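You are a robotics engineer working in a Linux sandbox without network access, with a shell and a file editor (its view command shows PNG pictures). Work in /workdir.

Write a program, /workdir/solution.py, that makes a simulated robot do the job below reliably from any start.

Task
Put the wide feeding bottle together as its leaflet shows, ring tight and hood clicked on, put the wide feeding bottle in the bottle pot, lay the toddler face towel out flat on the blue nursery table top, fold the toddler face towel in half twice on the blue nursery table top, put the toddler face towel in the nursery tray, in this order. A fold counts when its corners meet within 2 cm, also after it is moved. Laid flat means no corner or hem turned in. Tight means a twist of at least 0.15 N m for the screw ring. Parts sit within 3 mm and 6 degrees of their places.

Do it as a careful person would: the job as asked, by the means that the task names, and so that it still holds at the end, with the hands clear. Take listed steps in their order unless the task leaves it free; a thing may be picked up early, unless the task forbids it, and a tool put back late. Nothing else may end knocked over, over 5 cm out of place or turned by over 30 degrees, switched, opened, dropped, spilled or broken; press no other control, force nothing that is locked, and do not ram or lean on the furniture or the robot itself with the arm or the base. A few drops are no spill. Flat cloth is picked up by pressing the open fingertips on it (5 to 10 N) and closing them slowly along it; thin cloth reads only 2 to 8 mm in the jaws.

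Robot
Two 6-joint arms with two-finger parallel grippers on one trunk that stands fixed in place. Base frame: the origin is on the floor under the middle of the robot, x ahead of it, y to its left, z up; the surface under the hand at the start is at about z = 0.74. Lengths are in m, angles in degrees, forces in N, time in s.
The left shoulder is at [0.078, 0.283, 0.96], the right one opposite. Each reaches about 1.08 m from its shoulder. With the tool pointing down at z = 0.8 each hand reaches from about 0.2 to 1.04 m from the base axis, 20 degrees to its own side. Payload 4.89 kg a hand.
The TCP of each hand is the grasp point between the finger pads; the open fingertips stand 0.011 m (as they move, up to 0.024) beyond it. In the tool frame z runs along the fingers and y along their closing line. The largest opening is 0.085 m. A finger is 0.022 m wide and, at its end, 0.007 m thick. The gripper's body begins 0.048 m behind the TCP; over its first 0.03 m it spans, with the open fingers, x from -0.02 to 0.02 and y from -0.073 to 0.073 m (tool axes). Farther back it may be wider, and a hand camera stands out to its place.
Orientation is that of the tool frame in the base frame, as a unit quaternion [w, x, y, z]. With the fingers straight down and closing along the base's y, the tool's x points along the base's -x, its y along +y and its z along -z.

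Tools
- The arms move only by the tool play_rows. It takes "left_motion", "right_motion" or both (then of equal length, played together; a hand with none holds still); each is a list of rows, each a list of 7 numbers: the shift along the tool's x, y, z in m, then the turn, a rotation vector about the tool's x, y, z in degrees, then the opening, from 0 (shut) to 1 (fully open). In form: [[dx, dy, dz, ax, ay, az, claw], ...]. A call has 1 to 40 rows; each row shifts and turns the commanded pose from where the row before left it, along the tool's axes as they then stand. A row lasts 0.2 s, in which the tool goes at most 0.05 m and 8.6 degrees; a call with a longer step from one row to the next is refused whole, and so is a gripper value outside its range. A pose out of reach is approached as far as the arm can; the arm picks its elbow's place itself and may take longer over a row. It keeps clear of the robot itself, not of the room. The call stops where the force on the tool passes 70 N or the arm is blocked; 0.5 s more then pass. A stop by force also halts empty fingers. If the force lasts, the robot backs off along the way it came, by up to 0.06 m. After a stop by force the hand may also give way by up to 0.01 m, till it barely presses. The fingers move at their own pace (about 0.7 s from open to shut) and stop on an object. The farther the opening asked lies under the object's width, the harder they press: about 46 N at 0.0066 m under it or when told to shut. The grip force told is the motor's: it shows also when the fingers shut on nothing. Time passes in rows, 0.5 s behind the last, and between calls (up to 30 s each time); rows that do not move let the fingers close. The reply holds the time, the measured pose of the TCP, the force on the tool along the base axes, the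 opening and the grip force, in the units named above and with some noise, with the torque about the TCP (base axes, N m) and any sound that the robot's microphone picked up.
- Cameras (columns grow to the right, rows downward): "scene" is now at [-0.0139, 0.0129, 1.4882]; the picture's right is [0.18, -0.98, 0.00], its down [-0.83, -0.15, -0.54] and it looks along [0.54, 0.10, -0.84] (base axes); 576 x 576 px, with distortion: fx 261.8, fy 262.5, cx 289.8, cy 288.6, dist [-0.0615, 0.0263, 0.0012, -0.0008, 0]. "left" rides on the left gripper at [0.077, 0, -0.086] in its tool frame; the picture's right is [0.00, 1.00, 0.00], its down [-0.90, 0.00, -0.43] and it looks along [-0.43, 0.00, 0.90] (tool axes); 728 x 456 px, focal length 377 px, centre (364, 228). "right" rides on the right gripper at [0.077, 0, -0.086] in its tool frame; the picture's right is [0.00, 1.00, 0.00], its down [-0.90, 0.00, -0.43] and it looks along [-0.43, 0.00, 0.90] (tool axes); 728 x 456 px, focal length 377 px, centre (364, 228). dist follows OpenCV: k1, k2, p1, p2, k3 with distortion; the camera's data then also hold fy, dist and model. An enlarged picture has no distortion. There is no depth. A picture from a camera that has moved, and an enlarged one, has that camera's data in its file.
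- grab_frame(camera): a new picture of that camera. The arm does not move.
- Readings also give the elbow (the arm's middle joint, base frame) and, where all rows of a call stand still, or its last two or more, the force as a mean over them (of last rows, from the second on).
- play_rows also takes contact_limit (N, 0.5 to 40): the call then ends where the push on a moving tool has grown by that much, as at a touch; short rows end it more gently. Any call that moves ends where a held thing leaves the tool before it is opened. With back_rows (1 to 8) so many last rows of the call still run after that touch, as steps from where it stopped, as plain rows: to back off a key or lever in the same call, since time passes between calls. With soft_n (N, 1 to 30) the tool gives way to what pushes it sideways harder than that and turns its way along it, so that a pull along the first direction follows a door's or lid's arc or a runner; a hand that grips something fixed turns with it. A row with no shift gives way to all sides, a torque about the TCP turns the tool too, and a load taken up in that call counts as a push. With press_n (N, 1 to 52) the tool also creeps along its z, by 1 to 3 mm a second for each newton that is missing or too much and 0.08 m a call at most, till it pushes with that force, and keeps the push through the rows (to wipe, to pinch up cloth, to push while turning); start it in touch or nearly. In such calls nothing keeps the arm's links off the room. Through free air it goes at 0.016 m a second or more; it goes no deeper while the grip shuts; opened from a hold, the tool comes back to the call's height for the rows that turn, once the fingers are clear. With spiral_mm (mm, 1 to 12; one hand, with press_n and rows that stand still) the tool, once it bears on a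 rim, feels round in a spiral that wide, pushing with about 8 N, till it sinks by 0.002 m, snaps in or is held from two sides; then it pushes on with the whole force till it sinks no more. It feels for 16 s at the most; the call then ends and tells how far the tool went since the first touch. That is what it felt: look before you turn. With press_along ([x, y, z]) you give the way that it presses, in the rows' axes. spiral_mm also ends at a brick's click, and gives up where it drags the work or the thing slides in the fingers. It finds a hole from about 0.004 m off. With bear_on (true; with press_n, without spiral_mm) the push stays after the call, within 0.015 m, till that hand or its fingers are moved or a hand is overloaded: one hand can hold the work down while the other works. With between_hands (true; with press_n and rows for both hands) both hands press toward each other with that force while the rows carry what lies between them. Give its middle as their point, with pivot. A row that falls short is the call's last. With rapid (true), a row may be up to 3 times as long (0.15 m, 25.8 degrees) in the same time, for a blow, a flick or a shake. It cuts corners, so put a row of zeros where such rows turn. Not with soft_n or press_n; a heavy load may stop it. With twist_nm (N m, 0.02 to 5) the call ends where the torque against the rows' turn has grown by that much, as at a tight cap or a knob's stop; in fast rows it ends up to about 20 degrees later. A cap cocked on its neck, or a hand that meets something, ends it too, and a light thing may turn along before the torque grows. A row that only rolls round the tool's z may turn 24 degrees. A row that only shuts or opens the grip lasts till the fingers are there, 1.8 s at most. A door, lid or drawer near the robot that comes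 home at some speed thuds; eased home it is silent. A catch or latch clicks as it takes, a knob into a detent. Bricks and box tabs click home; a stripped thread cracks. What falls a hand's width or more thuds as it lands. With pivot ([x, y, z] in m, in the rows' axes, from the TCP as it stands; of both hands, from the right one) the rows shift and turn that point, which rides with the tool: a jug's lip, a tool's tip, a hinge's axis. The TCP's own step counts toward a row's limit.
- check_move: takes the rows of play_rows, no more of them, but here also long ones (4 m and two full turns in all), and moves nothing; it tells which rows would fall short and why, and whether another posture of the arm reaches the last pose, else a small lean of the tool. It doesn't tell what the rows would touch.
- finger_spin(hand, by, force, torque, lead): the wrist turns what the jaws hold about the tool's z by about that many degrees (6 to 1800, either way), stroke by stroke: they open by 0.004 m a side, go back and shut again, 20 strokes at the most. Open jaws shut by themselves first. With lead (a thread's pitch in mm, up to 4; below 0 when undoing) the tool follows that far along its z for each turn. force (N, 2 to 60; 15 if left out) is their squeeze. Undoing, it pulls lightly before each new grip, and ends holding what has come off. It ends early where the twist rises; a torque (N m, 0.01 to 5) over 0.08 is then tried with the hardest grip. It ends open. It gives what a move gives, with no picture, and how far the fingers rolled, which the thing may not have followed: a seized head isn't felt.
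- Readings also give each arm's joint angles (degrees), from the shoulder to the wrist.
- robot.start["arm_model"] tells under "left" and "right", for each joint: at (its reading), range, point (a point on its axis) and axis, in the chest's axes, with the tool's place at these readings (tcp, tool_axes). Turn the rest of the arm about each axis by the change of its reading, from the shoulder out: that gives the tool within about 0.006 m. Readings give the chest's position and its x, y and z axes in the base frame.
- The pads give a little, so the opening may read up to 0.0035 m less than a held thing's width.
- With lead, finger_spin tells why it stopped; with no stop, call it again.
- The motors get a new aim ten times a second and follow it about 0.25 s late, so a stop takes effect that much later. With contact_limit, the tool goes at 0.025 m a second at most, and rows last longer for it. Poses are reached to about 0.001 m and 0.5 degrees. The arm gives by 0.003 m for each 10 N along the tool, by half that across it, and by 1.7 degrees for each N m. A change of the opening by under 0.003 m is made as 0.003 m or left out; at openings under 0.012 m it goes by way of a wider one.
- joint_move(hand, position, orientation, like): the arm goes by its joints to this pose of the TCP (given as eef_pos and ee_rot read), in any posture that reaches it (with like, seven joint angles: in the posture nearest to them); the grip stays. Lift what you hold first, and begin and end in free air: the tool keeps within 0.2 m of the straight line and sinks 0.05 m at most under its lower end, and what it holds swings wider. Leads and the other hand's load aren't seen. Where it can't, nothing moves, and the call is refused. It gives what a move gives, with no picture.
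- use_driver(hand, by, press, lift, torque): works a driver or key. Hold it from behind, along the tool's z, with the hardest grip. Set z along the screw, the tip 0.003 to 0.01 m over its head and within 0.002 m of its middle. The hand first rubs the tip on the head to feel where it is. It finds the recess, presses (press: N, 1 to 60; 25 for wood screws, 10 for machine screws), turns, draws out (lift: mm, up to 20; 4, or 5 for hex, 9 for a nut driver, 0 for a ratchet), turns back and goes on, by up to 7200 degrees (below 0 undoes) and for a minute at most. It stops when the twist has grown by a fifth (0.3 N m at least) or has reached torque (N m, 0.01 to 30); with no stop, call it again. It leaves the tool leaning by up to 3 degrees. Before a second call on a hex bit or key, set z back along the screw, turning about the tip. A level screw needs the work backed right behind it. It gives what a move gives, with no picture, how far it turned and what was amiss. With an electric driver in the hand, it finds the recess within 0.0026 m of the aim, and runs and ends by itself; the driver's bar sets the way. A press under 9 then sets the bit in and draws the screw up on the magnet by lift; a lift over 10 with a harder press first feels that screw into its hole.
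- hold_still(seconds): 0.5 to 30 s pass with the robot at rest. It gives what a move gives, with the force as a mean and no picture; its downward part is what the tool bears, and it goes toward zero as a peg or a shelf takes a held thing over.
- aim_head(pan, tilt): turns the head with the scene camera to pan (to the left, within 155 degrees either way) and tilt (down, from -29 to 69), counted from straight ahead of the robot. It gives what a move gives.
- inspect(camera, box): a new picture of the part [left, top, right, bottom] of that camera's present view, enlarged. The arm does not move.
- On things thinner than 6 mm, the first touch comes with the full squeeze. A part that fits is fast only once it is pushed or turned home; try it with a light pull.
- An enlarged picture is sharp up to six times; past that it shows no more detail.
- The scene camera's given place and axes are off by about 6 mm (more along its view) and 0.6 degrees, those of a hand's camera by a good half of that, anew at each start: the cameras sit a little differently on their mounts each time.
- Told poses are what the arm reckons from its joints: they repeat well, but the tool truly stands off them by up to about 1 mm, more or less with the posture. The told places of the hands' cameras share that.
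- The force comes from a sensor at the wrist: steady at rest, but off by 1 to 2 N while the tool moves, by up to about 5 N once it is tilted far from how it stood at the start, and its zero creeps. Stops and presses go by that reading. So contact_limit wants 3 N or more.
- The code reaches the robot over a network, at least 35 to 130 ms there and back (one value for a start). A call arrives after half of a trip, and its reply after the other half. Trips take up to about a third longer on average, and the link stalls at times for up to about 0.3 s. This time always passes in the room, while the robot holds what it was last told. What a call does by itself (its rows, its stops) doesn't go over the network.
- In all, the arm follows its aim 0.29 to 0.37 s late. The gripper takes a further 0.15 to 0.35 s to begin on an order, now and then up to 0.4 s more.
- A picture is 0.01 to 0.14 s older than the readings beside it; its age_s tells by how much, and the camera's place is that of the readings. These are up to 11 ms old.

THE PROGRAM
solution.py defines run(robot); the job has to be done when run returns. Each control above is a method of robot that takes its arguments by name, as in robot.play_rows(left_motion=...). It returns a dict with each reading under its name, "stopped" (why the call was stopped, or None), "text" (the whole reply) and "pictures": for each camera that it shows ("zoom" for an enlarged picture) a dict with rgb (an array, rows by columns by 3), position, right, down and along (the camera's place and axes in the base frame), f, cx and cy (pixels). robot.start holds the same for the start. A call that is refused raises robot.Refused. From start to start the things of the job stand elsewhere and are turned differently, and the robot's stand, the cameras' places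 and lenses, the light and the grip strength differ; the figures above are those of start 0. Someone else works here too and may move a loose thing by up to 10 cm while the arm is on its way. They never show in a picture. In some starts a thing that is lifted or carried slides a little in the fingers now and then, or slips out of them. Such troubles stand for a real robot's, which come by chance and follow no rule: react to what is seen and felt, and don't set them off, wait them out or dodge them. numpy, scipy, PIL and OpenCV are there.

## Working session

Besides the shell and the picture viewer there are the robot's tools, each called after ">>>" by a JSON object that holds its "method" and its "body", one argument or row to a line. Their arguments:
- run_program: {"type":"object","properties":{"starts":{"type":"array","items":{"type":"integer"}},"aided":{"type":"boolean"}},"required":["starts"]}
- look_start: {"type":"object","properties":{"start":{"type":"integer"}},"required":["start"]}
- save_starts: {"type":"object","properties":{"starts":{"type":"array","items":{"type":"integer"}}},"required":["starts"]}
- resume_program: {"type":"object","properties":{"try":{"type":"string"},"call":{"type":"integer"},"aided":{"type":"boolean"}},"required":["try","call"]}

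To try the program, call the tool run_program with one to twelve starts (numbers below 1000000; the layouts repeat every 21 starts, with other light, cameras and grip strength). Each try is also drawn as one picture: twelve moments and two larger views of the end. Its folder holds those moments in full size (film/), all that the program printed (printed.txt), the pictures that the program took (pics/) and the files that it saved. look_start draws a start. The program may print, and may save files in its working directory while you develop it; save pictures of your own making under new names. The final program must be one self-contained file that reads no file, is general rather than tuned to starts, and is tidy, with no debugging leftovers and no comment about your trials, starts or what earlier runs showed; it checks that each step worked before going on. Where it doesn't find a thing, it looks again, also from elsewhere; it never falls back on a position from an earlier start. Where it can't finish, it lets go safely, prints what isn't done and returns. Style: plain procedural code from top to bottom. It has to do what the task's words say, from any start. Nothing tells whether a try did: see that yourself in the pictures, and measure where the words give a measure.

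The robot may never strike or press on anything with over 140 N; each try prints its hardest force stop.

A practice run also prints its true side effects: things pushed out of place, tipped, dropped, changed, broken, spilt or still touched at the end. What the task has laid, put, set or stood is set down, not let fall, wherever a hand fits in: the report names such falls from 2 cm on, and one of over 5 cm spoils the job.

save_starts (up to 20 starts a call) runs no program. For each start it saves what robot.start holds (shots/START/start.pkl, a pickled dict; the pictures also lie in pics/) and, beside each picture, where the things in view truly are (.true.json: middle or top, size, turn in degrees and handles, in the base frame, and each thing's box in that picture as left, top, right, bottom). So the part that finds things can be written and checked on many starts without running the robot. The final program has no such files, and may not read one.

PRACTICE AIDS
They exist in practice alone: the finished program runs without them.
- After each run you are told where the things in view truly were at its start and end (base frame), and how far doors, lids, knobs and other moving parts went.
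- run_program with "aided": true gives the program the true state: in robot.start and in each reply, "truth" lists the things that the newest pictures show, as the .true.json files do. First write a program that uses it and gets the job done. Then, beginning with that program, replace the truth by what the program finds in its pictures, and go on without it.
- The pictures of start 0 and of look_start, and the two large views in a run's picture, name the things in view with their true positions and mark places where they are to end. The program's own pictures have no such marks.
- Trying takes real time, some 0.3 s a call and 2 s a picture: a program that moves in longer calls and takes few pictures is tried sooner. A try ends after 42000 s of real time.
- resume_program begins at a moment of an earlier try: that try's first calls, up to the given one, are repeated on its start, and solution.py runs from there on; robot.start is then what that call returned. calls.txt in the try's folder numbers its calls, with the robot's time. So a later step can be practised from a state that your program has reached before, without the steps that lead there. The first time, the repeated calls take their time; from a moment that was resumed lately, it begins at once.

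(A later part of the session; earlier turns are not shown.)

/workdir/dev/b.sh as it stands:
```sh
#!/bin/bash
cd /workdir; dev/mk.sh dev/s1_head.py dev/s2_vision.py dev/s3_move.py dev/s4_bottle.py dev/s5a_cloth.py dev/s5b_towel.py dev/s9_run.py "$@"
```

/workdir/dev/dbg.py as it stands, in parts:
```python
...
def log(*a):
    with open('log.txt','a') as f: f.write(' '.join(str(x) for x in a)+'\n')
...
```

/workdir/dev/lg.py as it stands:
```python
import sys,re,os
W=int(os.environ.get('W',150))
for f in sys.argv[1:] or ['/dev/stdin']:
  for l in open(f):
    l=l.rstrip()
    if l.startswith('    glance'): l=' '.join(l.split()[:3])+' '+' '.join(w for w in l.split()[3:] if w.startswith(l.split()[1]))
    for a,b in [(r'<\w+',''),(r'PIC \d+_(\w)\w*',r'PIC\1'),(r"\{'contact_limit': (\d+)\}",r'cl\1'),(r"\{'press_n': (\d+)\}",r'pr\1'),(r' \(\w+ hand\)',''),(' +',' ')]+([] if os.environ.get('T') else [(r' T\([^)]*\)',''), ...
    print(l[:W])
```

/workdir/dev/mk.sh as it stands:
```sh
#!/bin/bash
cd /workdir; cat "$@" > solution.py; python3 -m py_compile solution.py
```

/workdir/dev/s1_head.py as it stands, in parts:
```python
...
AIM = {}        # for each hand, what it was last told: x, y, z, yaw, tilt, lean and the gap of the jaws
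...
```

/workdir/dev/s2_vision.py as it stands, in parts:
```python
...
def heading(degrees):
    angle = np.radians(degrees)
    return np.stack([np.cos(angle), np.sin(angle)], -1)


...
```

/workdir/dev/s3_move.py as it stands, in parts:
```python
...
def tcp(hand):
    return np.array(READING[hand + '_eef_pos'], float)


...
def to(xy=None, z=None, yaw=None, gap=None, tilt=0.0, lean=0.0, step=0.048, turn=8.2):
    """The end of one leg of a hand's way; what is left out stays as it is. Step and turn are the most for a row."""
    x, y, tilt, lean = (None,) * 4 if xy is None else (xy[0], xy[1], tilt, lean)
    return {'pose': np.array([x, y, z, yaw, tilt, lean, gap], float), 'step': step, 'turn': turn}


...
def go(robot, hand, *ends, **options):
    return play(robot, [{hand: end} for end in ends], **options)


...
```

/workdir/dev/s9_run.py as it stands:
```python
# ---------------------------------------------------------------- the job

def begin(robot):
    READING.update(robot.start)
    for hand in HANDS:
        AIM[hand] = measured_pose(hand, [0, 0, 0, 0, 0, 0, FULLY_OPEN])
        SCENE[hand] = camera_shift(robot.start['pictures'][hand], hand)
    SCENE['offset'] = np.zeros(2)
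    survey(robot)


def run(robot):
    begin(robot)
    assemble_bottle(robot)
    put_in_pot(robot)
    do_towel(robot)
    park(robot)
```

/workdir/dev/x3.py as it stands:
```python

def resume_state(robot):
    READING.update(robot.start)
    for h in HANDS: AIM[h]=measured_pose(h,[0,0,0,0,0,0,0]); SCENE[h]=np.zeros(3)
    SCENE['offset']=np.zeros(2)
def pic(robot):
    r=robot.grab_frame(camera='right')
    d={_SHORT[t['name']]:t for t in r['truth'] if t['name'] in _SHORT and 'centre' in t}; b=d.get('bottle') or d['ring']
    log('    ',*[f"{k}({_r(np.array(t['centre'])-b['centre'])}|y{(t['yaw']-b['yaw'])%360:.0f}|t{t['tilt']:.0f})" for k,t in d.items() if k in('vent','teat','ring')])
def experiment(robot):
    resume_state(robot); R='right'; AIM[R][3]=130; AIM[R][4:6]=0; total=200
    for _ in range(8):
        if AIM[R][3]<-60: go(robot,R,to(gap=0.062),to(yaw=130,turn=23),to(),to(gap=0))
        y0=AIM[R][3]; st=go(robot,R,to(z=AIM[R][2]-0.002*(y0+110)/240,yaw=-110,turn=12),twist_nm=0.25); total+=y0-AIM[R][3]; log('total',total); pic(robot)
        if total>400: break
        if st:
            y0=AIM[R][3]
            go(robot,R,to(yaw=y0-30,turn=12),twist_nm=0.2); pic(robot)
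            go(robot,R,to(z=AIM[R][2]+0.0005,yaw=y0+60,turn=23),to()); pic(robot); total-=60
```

```bash
cd /workdir; T=1 W=170 python3 dev/lg.py runs/017_start3/log.txt | grep -v PIC
```

```text
#1 177s experiment:1362 R(550.1,-50.7,1039.3) o50.0 F(0.3,-0.2,-0.5) T(8,-3,-14) {'twist_nm': 0.25} row 4: the torque grew by the amount asked
total 227.90986462466242
 teat(2,0,78|y210|t6) ring(0,0,56|y149|t0)
#3 178s experiment:1366 R(550,-50.7,1039.1) o50.0 F(0.2,-0.3,-0.3) T(4,-1,-19) {'twist_nm': 0.2} row 3: the torque grew by the amount asked
 teat(2,0,79|y205|t6) ring(0,0,57|y144|t0)
#5 180s experiment:1367 R(550,-50.6,1039.6) o50.0 F(1.3,0.7,-0.3)
 teat(0,1,78|y241|t0) ring(0,1,58|y210|t0)
#7 182s experiment:1362 R(550,-50.9,1038.8) o50.0 F(-0.4,0.3,-0.5) T(-1,7,-17) {'twist_nm': 0.25} row 7: the torque grew by the amount asked
total 227.24803329262414
 teat(2,1,79|y212|t6) ring(0,1,57|y151|t0)
#9 183s experiment:1366 R(550,-51,1038.6) o50.0 F(0.5,-0.3,-1) T(3,6,-25) {'twist_nm': 0.2} row 2: the torque grew by the amount asked
 teat(2,1,78|y209|t4) ring(1,1,57|y148|t0)
#11 185s experiment:1367 R(550.2,-50.8,1039) o50.0 F(0.8,0.5,0)
 teat(0,1,77|y241|t0) ring(1,0,57|y212|t0)
#13 187s experiment:1362 R(550.1,-51.2,1038.4) o50.0 F(0.8,0.5,0.4) T(-7,8,-17) {'twist_nm': 0.25} row 7: the torque grew by the amount asked
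total 227.91001651280402
 teat(2,1,78|y212|t6) ring(0,0,56|y151|t0)
#15 188s experiment:1366 R(549.9,-51.3,1038.3) o50.0 F(0.1,-1,-0.4) T(15,10,-20) {'twist_nm': 0.2} row 3: the torque grew by the amount asked
 teat(3,1,78|y205|t6) ring(1,0,56|y144|t0)
#17 189s experiment:1367 R(550.2,-51,1038.7) o50.0 F(0.7,0.3,0.3)
 teat(1,1,77|y241|t0) ring(1,0,57|y212|t0)
#19 191s experiment:1362 R(550,-51.2,1038.2) o50.0 F(0.3,-0.3,0.1) T(3,7,-22) {'twist_nm': 0.25} row 7: the torque grew by the amount asked
total 229.20013915599372
 teat(3,1,78|y211|t5) ring(1,0,56|y150|t0)
#21 192s experiment:1366 R(550,-51.4,1038) o50.0 F(0.3,-0.2,-0.4) T(-2,4,-29) {'twist_nm': 0.2} row 2: the torque grew by the amount asked
 teat(3,1,79|y207|t5) ring(1,0,57|y146|t0)
#23 194s experiment:1367 R(550.4,-51,1038.5) o48.8 F(1.2,0.6,0.2)
 teat(1,0,78|y242|t0) ring(0,0,57|y204|t0)
#25 196s experiment:1362 R(550,-51.4,1038.1) o48.8 F(-0.4,0.4,0.4) T(-8,-12,-16) {'twist_nm': 0.25} row 6: the torque grew by the amount asked
total 222.02072100917968
 teat(3,1,79|y213|t6) ring(1,0,57|y151|t0)
#27 197s experiment:1366 R(549.8,-51.5,1037.9) o48.8 F(0.5,0,0) T(12,16,-27) {'twist_nm': 0.2} row 2: the torque grew by the amount asked
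 teat(2,1,79|y210|t5) ring(0,0,57|y149|t0)
#29 198s experiment:1367 R(550.2,-51.2,1038.3) o48.8 F(0.3,0.5,-0.1)
 teat(0,0,77|y242|t0) ring(0,0,57|y212|t0)
#31 201s experiment:1362 R(549.9,-51.5,1037.8) o48.8 F(-0.1,0.6,-0.1) T(-12,1,-24) {'twist_nm': 0.25} row 7: the torque grew by the amount asked
total 223.89991026986456
 teat(2,1,78|y212|t5) ring(1,0,57|y150|t0)
#33 202s experiment:1366 R(549.8,-51.7,1037.7) o48.8 F(0.2,-0.3,-0.3) T(11,7,-26) {'twist_nm': 0.2} row 2: the torque grew by the amount asked
 teat(2,0,78|y209|t4) ring(0,0,56|y148|t0)
#35 203s experiment:1367 R(550.2,-51.3,1038.2) o48.8 F(0.6,0.3,-0.1)
 teat(0,0,77|y243|t0) ring(0,0,57|y212|t0)
#37 205s experiment:1362 R(549.8,-51.7,1037.5) o48.8 F(0.2,0.7,-0.1) T(-5,-3,-14) {'twist_nm': 0.25} row 7: the torque grew by the amount asked
total 225.13682954642837
 teat(2,1,79|y212|t6) ring(0,0,56|y150|t0)
#39 206s experiment:1366 R(549.8,-51.7,1037.3) o48.8 F(-0.3,0.1,0.6) T(-8,-7,-14) {'twist_nm': 0.2} row 3: the torque grew by the amount asked
 teat(3,1,78|y203|t6) ring(0,0,56|y142|t0)
#41 208s experiment:1367 R(550.3,-51.3,1037.7) o48.8 F(0.5,0.3,0.1)
 teat(0,0,78|y244|t0) ring(0,0,58|y211|t0)
#43 210s experiment:1362 R(549.8,-51.7,1037.2) o48.8 F(-0.3,-0.2,0.8) T(-1,-25,-23) {'twist_nm': 0.25} row 7: the torque grew by the amount asked
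total 228.96534413392953
 teat(2,1,79|y209|t5) ring(0,0,57|y147|t0)
#45 211s experiment:1366 R(549.5,-51.8,1037) o48.8 F(-0.2,0.7,0.5) T(-14,-16,-19) {'twist_nm': 0.2} row 3: the torque grew by the amount asked
 teat(2,0,79|y202|t6) ring(0,0,57|y140|t0)
#47 213s experiment:1367 R(549.9,-51.5,1037.4) o48.8 F(1.3,0.7,1.3)
 teat(0,0,77|y244|t0) ring(0,0,57|y207|t0)
END wall 337
```

```bash
cd /workdir; python3 - <<'E'
s=open('dev/x3.py').read()
s=s[:s.index('def experiment')]+'''def experiment(robot):
    resume_state(robot); R='right'; AIM[R][3]=130; AIM[R][4:6]=0; total=200; plan=['stir','wob','regrip','regrip','pull','stir4']
    for _ in range(8):
        if AIM[R][3]<-60: break
        y0=AIM[R][3]; st=go(robot,R,to(z=AIM[R][2]-0.002*(y0+110)/240,yaw=-110,turn=12),twist_nm=0.25); total+=y0-AIM[R][3]; log('total',total); pic(robot)
        if not st or not plan: break
        m=plan.pop(0); c=AIM[R][:2].copy(); log(m)
        if m[:4]=='stir':
            r=0.003 if m=='stir' else 0.005
            go(robot,R,*[to(c+r*heading(a)) for a in range(0,361,30)]); go(robot,R,to(c),to())
        if m=='wob': go(robot,R,*[to(c,tilt=a,lean=b) for a,b in 3*heading(np.arange(0,361,30))]); go(robot,R,to(c),to())
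        if m=='regrip': go(robot,R,to(gap=0.062),to(yaw=AIM[R][3]+45,turn=23),to(),to(gap=0))
        if m=='pull': z=AIM[R][2]; go(robot,R,to(z=z+0.005),to(),to()); go(robot,R,to(z=z-0.005),to(),to()); go(robot,R,to(z=z))
        pic(robot)
'''
open('dev/x3.py','w').write(s)
E
dev/b.sh dev/dbg.py dev/x3.py
```

```text
(no output)
```

>>> {"method": "resume_program", "body": {
  "try": "013_start3",
  "call": 100,
  "aided": true
}}

```text
start 3: the program ran to its end; ended at 208 s after 31 calls; force stops 0; side effects: feed bottle is still touched; feed ring is still touched; picture: runs/018_start3/film.png
truly, at the start (base frame, m): wide feeding bottle middle [0.548, -0.04, 0.792], turned -22.0 degrees; grip sleeve middle [0.379, 0.013, 0.756], turned -171.0 degrees; air vent middle [0.401, 0.107, 0.75], turned 40.0 degrees; amber teat middle [0.636, -0.035, 0.76], turned -139.0 degrees; screw ring middle [0.634, 0.053, 0.751], turned -6.0 degrees; teat hood middle [0.358, -0.114, 0.766], turned -170.0 degrees; bottle pot top [0.35, -0.272, 0.744], turned -108.0 degrees; toddler face towel middle [0.528, 0.325, 0.766], its own corners [[0.611, 0.353, 0.776], [0.62, 0.283, 0.748], [0.602, 0.301, 0.761], [0.463, 0.423, 0.747]], 26% lying open; blue nursery table top top [0.655, 0.0, 0.74], turned -90.0 degrees; nursery tray top [0.56, -0.245, 0.744], turned -87.0 degrees; nursery tray middle [0.56, -0.245, 0.757], turned -87.0 degrees; small towel basket middle [0.551, 0.349, 0.762], turned -91.0 degrees; bottle pot middle [0.35, -0.272, 0.77], turned -108.0 degrees; bottle leaflet middle [0.809, -0.04, 0.873], turned -90.0 degrees
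truly, at the end (base frame, m): wide feeding bottle middle [0.549, -0.05, 0.97], turned -33.0 degrees; grip sleeve middle [0.548, -0.05, 0.944], turned 177.0 degrees; amber teat middle [0.552, -0.051, 1.048], turned 159.0 degrees; screw ring middle [0.549, -0.05, 1.026], turned 100.0 degrees; teat hood middle [0.358, -0.114, 0.766], turned -170.0 degrees; bottle pot top [0.35, -0.272, 0.744], turned -108.0 degrees; toddler face towel middle [0.528, 0.325, 0.766], its own corners [[0.611, 0.353, 0.776], [0.62, 0.283, 0.748], [0.602, 0.301, 0.761], [0.463, 0.423, 0.747]], 26% lying open; blue nursery table top top [0.655, 0.0, 0.74], turned -90.0 degrees; nursery tray top [0.56, -0.245, 0.744], turned -87.0 degrees; bottle leaflet middle [0.809, -0.04, 0.873], turned -90.0 degrees; nursery tray middle [0.56, -0.245, 0.757], turned -87.0 degrees; bottle pot middle [0.35, -0.272, 0.77], turned -108.0 degrees
```

```bash
cd /workdir; T=1 W=120 python3 dev/lg.py runs/018_start3/log.txt | grep -v PIC | sed 's/experiment:[0-9]* //; s/{.twist_nm.: 0.25}//'
```

```text
#1 177s R(550.1,-50.7,1039.3) o50.0 F(0.3,-0.2,-0.5) T(8,-3,-14)  row 4: the torque gr
total 227.90986462466242
 teat(2,0,78|y210|t6) ring(0,0,56|y149|t0)
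stir
#3 181s R(551.5,-50.4,1038.8) o50.0 F(-3.5,-0.1,-0.5)
#4 182s R(550,-50.4,1039.1) o50.0 F(0.1,-0.7,0.7)
 teat(2,0,78|y210|t5) ring(0,0,56|y149|t0)
#6 183s R(549.8,-50.5,1039.1) o50.0 F(0,0.6,0.1) T(-12,-2,-30)  row 2: the torque grew
total 229.86045260744942
 teat(1,0,79|y208|t4) ring(0,0,57|y147|t0)
wob
#8 186s R(549.5,-50.5,1038.8) o50.0 F(0.8,1.4,-0.2)
#9 187s R(550,-50.2,1039.1) o50.0 F(-0.9,0.3,-0.1)
 teat(3,0,78|y208|t5) ring(1,0,56|y147|t1)
#11 188s R(550.2,-50.6,1038.9) o48.8 F(0.1,0.5,0.3) T(-11,6,-37)  row 3: the torque gr
total 236.02822049714922
 teat(3,0,79|y196|t6) ring(1,0,57|y135|t1)
regrip
#13 192s R(550.3,-50.6,1039) o50.4 F(0,-0.1,0)
 teat(3,-1,79|y196|t6) ring(1,0,57|y135|t1)
#15 193s R(549.9,-50.3,1038.9) o50.4 F(0.6,0.9,-0.4) T(11,10,-38)  row 2: the torque g
total 236.83656286975247
 teat(3,-1,78|y199|t6) ring(1,0,57|y138|t1)
regrip
#17 197s R(550.1,-50.2,1039.2) o49.2 F(-0.3,2,-0.1)
 teat(3,-1,78|y200|t6) ring(1,0,57|y140|t1)
#19 198s R(550.1,-50.3,1039.1) o49.2 F(-0.3,1.3,0.2) T(-26,-20,-37)  row 3: the torque
total 242.4051824088507
 teat(3,-1,78|y194|t6) ring(1,0,56|y134|t1)
pull
#21 199s R(549.8,-50.2,1041.4) o49.2 F(0,0.2,-6.8)
#22 200s R(550.4,-50.3,1037.7) o49.2 F(-1.6,-1.2,7.7)
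#23 201s R(550.1,-50.2,1038.9) o49.2 F(0.7,0.2,-0.1)
 teat(3,-1,78|y196|t6) ring(1,0,56|y136|t1)
#25 202s R(549.7,-50.3,1038.8) o49.2 F(-0.4,0.3,-3.5) T(15,-25,-40)  row 2: the torque
total 243.43536862143446
 teat(3,-1,78|y193|t6) ring(1,0,56|y133|t1)
stir4
#27 206s R(552.6,-50.2,1038.6) o48.8 F(-6.6,-1.2,0.9)
#28 207s R(550.3,-50.2,1038.8) o48.8 F(0.6,-0.4,-1)
 teat(3,-1,78|y194|t6) ring(1,0,56|y135|t1)
#30 208s R(550,-50.3,1038.8) o48.8 F(-0.1,0.1,-2) T(16,-14,-47)  row 2: the torque gre
total 245.0440290925535
 teat(3,-1,78|y191|t6) ring(0,0,56|y132|t1)
END wall 256
```

```bash
cd /workdir; python3 - <<'E'
s=open('dev/x3.py').read()
s=s[:s.index('def experiment')]+'''def experiment(robot):
    resume_state(robot); R='right'; AIM[R][3]=130; AIM[R][4:6]=0; z0=AIM[R][2]+0.0016; c=AIM[R][:2].copy()
    go(robot,R,to(gap=0.062),to(yaw=-70,turn=23),to(),to(gap=0))
    for k in range(7):
        go(robot,R,to(z=z0+0.0005,yaw=200,turn=23),to(z=z0+0.003),to())
        go(robot,R,*[to(c+0.003*heading(a)) for a in range(0,721,45)]); pic(robot)
        go(robot,R,to(c),to(z=z0-0.001),to())
        go(robot,R,to(),to(yaw=170,turn=15),press_n=4); AIM[R][2]=tcp(R)[2]
        st=go(robot,R,to(z=z0-0.0025,yaw=-100,turn=14),twist_nm=0.2); log('RESULT',200-AIM[R][3]); pic(robot)
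        if st: go(robot,R,to(gap=0.062),to(yaw=-100,turn=23),to(),to(gap=0))
        else: go(robot,R,to(gap=0.062),to(yaw=-135,turn=23),to(),to(gap=0))
'''
open('dev/x3.py','w').write(s)
E
dev/b.sh dev/dbg.py dev/x3.py
```

```text
(no output)
```

>>> {"method": "resume_program", "body": {
  "try": "013_start3",
  "call": 100,
  "aided": true
}}

```text
start 3: the program ran to its end; ended at 316 s after 57 calls; force stops 0; side effects: feed bottle is still touched; feed ring is still touched; picture: runs/019_start3/film.png
truly, at the start (base frame, m): wide feeding bottle middle [0.548, -0.04, 0.792], turned -22.0 degrees; grip sleeve middle [0.379, 0.013, 0.756], turned -171.0 degrees; air vent middle [0.401, 0.107, 0.75], turned 40.0 degrees; amber teat middle [0.636, -0.035, 0.76], turned -139.0 degrees; screw ring middle [0.634, 0.053, 0.751], turned -6.0 degrees; teat hood middle [0.358, -0.114, 0.766], turned -170.0 degrees; bottle pot top [0.35, -0.272, 0.744], turned -108.0 degrees; toddler face towel middle [0.528, 0.325, 0.766], its own corners [[0.611, 0.353, 0.776], [0.62, 0.283, 0.748], [0.602, 0.301, 0.761], [0.463, 0.423, 0.747]], 26% lying open; blue nursery table top top [0.655, 0.0, 0.74], turned -90.0 degrees; nursery tray top [0.56, -0.245, 0.744], turned -87.0 degrees; nursery tray middle [0.56, -0.245, 0.757], turned -87.0 degrees; small towel basket middle [0.551, 0.349, 0.762], turned -91.0 degrees; bottle pot middle [0.35, -0.272, 0.77], turned -108.0 degrees; bottle leaflet middle [0.809, -0.04, 0.873], turned -90.0 degrees
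truly, at the end (base frame, m): wide feeding bottle middle [0.551, -0.05, 0.969], turned -31.0 degrees; grip sleeve middle [0.55, -0.05, 0.944], turned 174.0 degrees; amber teat middle [0.552, -0.05, 1.046], turned -31.0 degrees; screw ring middle [0.551, -0.05, 1.025], turned 76.0 degrees; teat hood middle [0.358, -0.114, 0.766], turned -170.0 degrees; bottle pot top [0.35, -0.272, 0.744], turned -108.0 degrees; toddler face towel middle [0.528, 0.325, 0.766], its own corners [[0.611, 0.353, 0.776], [0.62, 0.283, 0.748], [0.602, 0.301, 0.761], [0.463, 0.423, 0.747]], 26% lying open; blue nursery table top top [0.655, 0.0, 0.74], turned -90.0 degrees; nursery tray top [0.56, -0.245, 0.744], turned -87.0 degrees; bottle leaflet middle [0.809, -0.04, 0.873], turned -90.0 degrees; nursery tray middle [0.56, -0.245, 0.757], turned -87.0 degrees; bottle pot middle [0.35, -0.272, 0.77], turned -108.0 degrees
```

```bash
cd /workdir; T=1 W=120 python3 dev/lg.py runs/019_start3/log.txt | grep -E 'RESULT|teat\(.*\|' | tr '\n' ' ' | sed 's/RESULT/\nRESULT/g'
```

```text
 teat(1,0,77|y210|t0) ring(2,0,68|y88|t1) 
RESULT 300.0  teat(0,0,78|y210|t0) ring(0,0,57|y149|t0)  teat(1,0,77|y208|t0) ring(2,0,61|y124|t0) 
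RESULT 300.0  teat(0,0,78|y208|t0) ring(0,0,56|y184|t0)  teat(0,1,77|y206|t2) ring(1,1,60|y159|t0) 
RESULT 300.0  teat(0,1,78|y207|t0) ring(0,0,56|y220|t0)  teat(0,1,77|y207|t1) ring(1,1,61|y194|t0) 
RESULT 300.0  teat(0,0,78|y171|t0) ring(0,0,56|y254|t0)  teat(1,0,77|y170|t0) ring(1,0,61|y229|t0) 
RESULT 300.0  teat(0,-1,78|y170|t0) ring(0,0,56|y290|t0)  teat(1,1,77|y168|t1) ring(2,1,60|y271|t1) 
RESULT 179.851255662766  teat(-1,2,77|y0|t1) ring(0,1,59|y105|t1)  teat(0,2,77|y0|t1) ring(1,1,62|y46|t2) 
RESULT 300.0  teat(0,1,77|y0|t0) ring(0,1,56|y107|t0) 
```

```bash
cd /workdir; ls dev; wc -l dev/s*.py; cat dev/b.sh
```

```text
b.sh
cls.py
data.py
dbg.py
e1.py
e2.py
e3.py
e4.py
ids.py
kin.py
lg.py
lib0.py
mk.sh
mock.py
s1_head.py
s2_vision.py
s3_move.py
s4_bottle.py
s5a_cloth.py
s5b_towel.py
s9_run.py
sheet.py
tseq.sh
tv.py
x1.py
x2.py
x3.py
   71 dev/s1_head.py
  174 dev/s2_vision.py
  236 dev/s3_move.py
  401 dev/s4_bottle.py
   75 dev/s5a_cloth.py
  311 dev/s5b_towel.py
   17 dev/s9_run.py
   13 dev/sheet.py
 1298 total
#!/bin/bash
cd /workdir; dev/mk.sh dev/s1_head.py dev/s2_vision.py dev/s3_move.py dev/s4_bottle.py dev/s5a_cloth.py dev/s5b_towel.py dev/s9_run.py "$@"
```

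```bash
cd /workdir; cat dev/s1_head.py dev/s2_vision.py
```

```text
"""Assembles the feeding bottle and stands it in its pot, then spreads the towel, folds it twice and trays it."""
from itertools import permutations

import cv2
import numpy as np
from scipy.ndimage import gaussian_filter1d, minimum_filter1d
from scipy.spatial.transform import Rotation

TABLE = 0.74
TABLE_DEPTH = 0.73
TABLE_THICK = 0.036
HANDS = ('left', 'right')
SIDE = {'left': 1, 'right': -1}
ARM_BASE = {'left': np.array([0.06, 0.42]), 'right': np.array([0.06, -0.42])}
FULLY_OPEN = 0.085
FINGERS_DOWN = np.diag([-1.0, 1.0, -1.0])
TRAVEL = 0.925
AHEAD = np.array([0.65, 0.0])

# Hues as (log red/green, log blue/green), counted from the hue of the table top.
HUES = {'table': (0, 0), 'white': (0.21, -0.17), 'beige': (0.27, -0.32), 'yellow': (0.40, -0.78),
        'green': (-0.38, -0.50), 'blue': (-0.33, 0.31), 'pink': (0.75, 0.10), 'purple': (0.42, 0.42)}
# How much each hue speaks for a thing.
LOOKS = {'bottle': {'beige': 1, 'white': 0.7}, 'sleeve': {'green': 1}, 'vent': {'blue': 1}, 'teat': {'yellow': 1},
         'ring': {'pink': 1}, 'hood': {'white': 1}, 'pot': {'purple': 1}, 'tray': {'white': 1, 'beige': 1},
         'basket': {'green': 1, 'yellow': 1}, 'leaflet': {'white': 1, 'beige': 1, 'green': 1, 'pink': 1}}
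# Round things by their profile of (height, radius); oblong things by half length, half width and height.
ROUND = {
    'bottle': [(0, 0.028), (0.011, 0.028), (0.078, 0.025), (0.105, 0.018)],
    'sleeve': [(0, 0.0285), (0.032, 0.029)],
    'vent': [(0, 0.0135), (0.013, 0.018), (0.016, 0.018), (0.021, 0.009)],
    'teat': [(0, 0.016), (0.003, 0.017), (0.036, 0.005), (0.040, 0.003)],
    'ring': [(0, 0.0245), (0.010, 0.025), (0.022, 0.0225)],
    'hood': [(0, 0.024), (0.022, 0.025), (0.052, 0.0125)],
    'pot': [(0, 0.036), (0.060, 0.040)],
}
OBLONG = {'leaflet': (0.0, 0.210, 0.265), 'tray': (0.110, 0.105, 0.035), 'basket': (0.125, 0.110, 0.045)}
LEAFLET_LEAN = 0.5

# For each part, in the leaflet's order: the height of the grasp point over its foot, the gap to come with, the gap
# that centres it, what the jaws read when they hold it, and the height of its foot on the standing bottle.
PARTS = {
    'bottle': {'hold': 0.110, 'wide': 0.074, 'snug': 0.033, 'reads': (0.031, 0.041)},
    'sleeve': {'hold': 0.024, 'wide': 0.078, 'snug': 0.054, 'reads': (0.015, 0.046), 'seat': 0.011},
    'vent': {'hold': 0.032, 'wide': 0.056, 'snug': 0.033, 'reads': (0.031, 0.039), 'seat': 0.0925},
    'teat': {'hold': 0.034, 'wide': 0.050, 'snug': 0.020, 'reads': (0.008, 0.026), 'seat': 0.110},
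    'ring': {'hold': 0.022, 'wide': 0.070, 'snug': 0.046, 'reads': (0.044, 0.053), 'seat': 0.100},
    'hood': {'hold': 0.034, 'wide': 0.070, 'snug': 0.046, 'reads': (0.044, 0.053), 'seat': 0.107},
}

TOWEL = (0.265, 0.332)
CLOTH = TABLE + 0.003   # the top of one layer
HANG = 1.10             # the height from which the towel hangs clear of the table
HANDS_APART = 0.142
PINCH_GAP = 0.065
INSET = 0.018           # how far from the side hem a corner is pinched
FLAP = 0.045            # how much of the hem is gathered in the jaws
LANDS = 0.026           # how far beyond the hand that hem comes to lie when it is let go

READING = {}    # the newest readings
AIM = {}        # for each hand, what it was last told: x, y, z, yaw, tilt, lean and the gap of the jaws
PLACE = {}      # for each thing that stands on the table: x, y and yaw
SCENE = {}      # the head camera's last picture and its offset, and the extent of the table top
HELD = {}       # for each hand that holds a part: its name and the height of the grasp point over its foot
MOUNTED = []    # the parts that are on the bottle


class GiveUp(Exception):
    """A step could not be done."""


# ---------------------------------------------------------------- pictures

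def unit(vector):
    return np.asarray(vector, float) / max(np.linalg.norm(vector), 1e-9)


def heading(degrees):
    angle = np.radians(degrees)
    return np.stack([np.cos(angle), np.sin(angle)], -1)


def turned(points, degrees):
    cos, sin = heading(degrees)
    return np.asarray(points) @ np.array([[cos, sin], [-sin, cos]])


def grid(centre, half, cell):
    steps = np.arange(-half, half + cell / 2, cell)
    return np.stack(np.meshgrid(centre[0] + steps, centre[1] + steps, indexing='ij'), -1)


def pixels(picture, xy, z):
    """Where the points xy at the height z lie in the picture."""
    xy = np.asarray(xy, float)
    ray = np.concatenate([xy, np.broadcast_to(z, xy.shape[:-1] + (1,))], -1) - picture['position']
    depth = np.maximum(ray @ picture['along'], 1e-3)
    x, y = ray @ picture['right'] / depth, ray @ picture['down'] / depth
    if 'dist' in picture:
        k1, k2, p1, p2 = picture['dist'][:4]
        r = x * x + y * y
        gain = 1 + k1 * r + k2 * r * r
        x, y = x * gain + 2 * p1 * x * y + p2 * (r + 2 * x * x), y * gain + p1 * (r + 2 * y * y) + 2 * p2 * x * y
    return np.stack([picture['cx'] + picture['f'] * x, picture['cy'] + picture.get('fy', picture['f']) * y], -1)


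def plan_view(picture, centre, half, cell, z=TABLE):
    """The picture laid out on a level plane (rows along x, columns along y), each cell named by its hue."""
    at = pixels(picture, grid(centre, half, cell), z).astype(np.float32)
    rgb = cv2.remap(cv2.GaussianBlur(picture['rgb'].astype(np.float32), (0, 0), 0.8), at[..., 0], at[..., 1],
                    cv2.INTER_LINEAR)
    logs = np.log(rgb + 2)
    hue = logs[..., ::2] - logs[..., 1:2]
    red, green, blue = np.moveaxis(rgb, -1, 0)
    cloth = (red - blue > 0.3 * (red + blue) + 3) & (red > 0.95 * green) & (green > 0.55 * red)
    seen = green > 0
    if not seen.any():
        raise GiveUp('a camera shows nothing of the table')
    blueness = hue[..., 1] - hue[..., 0]
    lit = seen & (green >= 0.5 * np.percentile(green[seen], 70))
    table = lit & (np.abs(blueness - np.percentile(blueness[lit], 88, method='nearest')) < 0.13)
    hue -= np.median(hue[table], 0)
    light = logs[..., 1] - np.median(logs[table, 1])
    label = np.argmin([np.square(hue - np.float32(own)).sum(-1) for own in HUES.values()], 0)
    label[~seen | (np.isin(label, (1, 2)) & (light < -0.65))] = -1
    return {'label': label, 'light': light, 'cloth': cloth, 'corner': np.asarray(centre[:2]) - half, 'cell': cell,
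            'eye': picture['position']}


def mask_of(view, weights):
    return np.float32([weights.get(hue, 0) for hue in HUES] + [0])[view['label']]


def sample(view, image, xy):
    """The values of an image that has the cells of the view, at the points xy."""
    cells = np.round((np.asarray(xy) - view['corner']) / view['cell']).astype(int)
    return image[np.clip(cells[..., 0], 0, image.shape[0] - 1), np.clip(cells[..., 1], 0, image.shape[1] - 1)]


def outline_model(name):
    """Outward normals round a thing and, for each, the points (x, y, height) that may make its outline there."""
    if name in ROUND:
        normals = heading(np.arange(0, 360, 12))
        return normals, np.array([[[*normal * radius, height] for height, radius in ROUND[name]]
                                  for normal in normals])
    length, width, height = OBLONG[name]
    if name == 'leaflet':
        edge = [((-1, 0), [(0, y, 0)]) for y in np.linspace(-0.95, 0.95, 16) * width]
        edge += [((0, side), [(LEAFLET_LEAN * z, side * width, z)]) for side in (-1, 1)
                 for z in (0.01, 0.02, 0.03, 0.04, 0.05)]
    else:
        rim = [((side, 0), (side * length, part * width)) for side in (-1, 1) for part in np.linspace(-0.8, 0.8, 7)]
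        rim += [((0, side), (part * length, side * width)) for side in (-1, 1) for part in np.linspace(-0.8, 0.8, 7)]
        edge = [(normal, [(*xy, height), (*(np.array(xy) - 0.005 * np.array(normal)), 0)]) for normal, xy in rim]
    return np.array([normal for normal, _ in edge], float), np.array([points for _, points in edge])


def outline_fit(view, name, spots, yaws=(0,), lift=0.0, blur=0.002):
    """The spot and yaw at which the thing's outline best parts its own hues from the rest, and how well (0 to 1)."""
    own = cv2.GaussianBlur(mask_of(view, LOOKS[name]), (0, 0), 0.7 * blur / view['cell'])
    normals, points = outline_model(name)
    eye = view['eye']
    stretch = ((eye[2] - TABLE) / (eye[2] - TABLE - lift - points[..., 2]))[..., None]
    best = (-1.0, spots[0], 0)
    for yaw in yaws:
        out = turned(normals, yaw)
        shadow = eye[:2] + (spots[:, None, None] + turned(points[..., :2], yaw) - eye[:2]) * stretch
        outermost = np.argmax((shadow * out[:, None]).sum(-1), -1)
        edge = np.take_along_axis(shadow, outermost[..., None, None], 2)[:, :, 0]
        score = (sample(view, own, edge - blur * out) - sample(view, own, edge + blur * out)).mean(1)
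        score += 0.25 * (sample(view, own, edge - 2.5 * blur * out) - sample(view, own, edge + 2.5 * blur * out)).mean(1)
        if score.max() / 1.1 > best[0]:
            best = (score.max() / 1.1, spots[score.argmax()], yaw)
    return best


def find_in(view, name, spots, yaws=(0,), lift=0.0, step=0.004, blur=0.002):
    """Looks for a thing at the given spots, which lie a step apart; gives how well it fits, its place and its yaw."""
    if len(spots) == 0:
        return 0.0, np.zeros(2), 0
    _, xy, yaw = outline_fit(view, name, spots, yaws, lift, max(step, blur))
    yaws = yaw + np.arange(-6, 7, 1.5) if len(yaws) > 1 else yaws
    return outline_fit(view, name, grid(xy, 1.5 * step, step / 6).reshape(-1, 2), yaws, lift, blur)


def gap_to(name, xy):
    """How far the points xy lie outside the footprint of a thing; behind the leaflet's foot counts as inside."""
    offset = turned(np.asarray(xy) - PLACE[name][:2], -PLACE[name][2])
    if name in ROUND:
        return np.linalg.norm(offset, axis=-1) - max(radius for _, radius in ROUND[name])
    beyond = np.abs(offset) - OBLONG[name][:2]
    if name == 'leaflet':
        beyond[..., 0] = -offset[..., 0]
    return np.linalg.norm(np.maximum(beyond, 0), axis=-1) + np.minimum(beyond.max(-1), 0)


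def height_of(name):
    return max(height for height, _ in ROUND[name]) if name in ROUND else OBLONG[name][2]


def inside_table(xy):
    """How far the points xy lie inside the front and back edges of the table top."""
    depth = (np.asarray(xy) - SCENE['edge'][:2]) @ heading(SCENE['edge'][2])
    return np.minimum(depth, TABLE_DEPTH - depth)


def trace_table(view):
    """Finds the table's front edge from the line where its front face parts from what lies before it."""
    top = cv2.blur(mask_of(view, {'table': 1}), (3, 3))
    starts = np.stack(np.broadcast_arrays(np.arange(0.1, 0.6, 0.002), 0.0), -1)[:, None]
    best = (0.25, None)
    for yaw in np.arange(-15, 16):
        line = starts + np.linspace(-0.3, 0.3, 40)[:, None] * heading(yaw + 90)
        score = np.mean([sample(view, top, line + (step, 0)) - sample(view, top, line - (step, 0))
                         for step in (0.003, 0.008, 0.02)], (0, 2))
        if score.max() > best[0]:
            best = (score.max(), np.r_[starts[score.argmax(), 0], yaw])
    if best[1] is None:
        raise GiveUp('the table top is not in view')
    SCENE['edge'] = best[1]
    SCENE['edge'][0] += (best[1][0] - view['eye'][0]) * TABLE_THICK / (view['eye'][2] - TABLE)


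def find_anywhere(view, name):
    """Looks for a thing wherever it could stand: near its hues, on the table and not inside a larger thing."""
    half = view['cell'] * (len(view['label']) - 1) / 2
    step = 0.005 if name in ROUND else 0.012
    spots = grid(view['corner'] + half, half, step).reshape(-1, 2)
    size = round((0.07 if name in ROUND else 0.3) / view['cell'])
    for weights, least in ((LOOKS[name], 0.02 if name in ROUND else 0.15), ({'table': 1}, 0.1)):
        spots = spots[sample(view, cv2.blur(mask_of(view, weights), (size, size)), spots) > least]
    spots = spots[inside_table(spots) > 0.012]
    for other in [*OBLONG, 'bottle'][:4 if name == 'hood' else 3]:
        if other != name and other in PLACE:
            spots = spots[gap_to(other, spots) > 0.012]
    if name in ROUND:
        return find_in(view, name, spots, step=step, blur=1.5 * view['cell'])
    yaws = np.arange(-24, 25, 6) if name == 'leaflet' else np.arange(-90, 90, 9)
    return find_in(view, name, spots, yaws, step=step, blur=0.004)


def find_near(view, name, xy, within=0.012, lift=0.0):
    return find_in(view, name, grid(xy, within, 0.003).reshape(-1, 2), lift=lift, step=0.003, blur=0.0015)[:2]
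```

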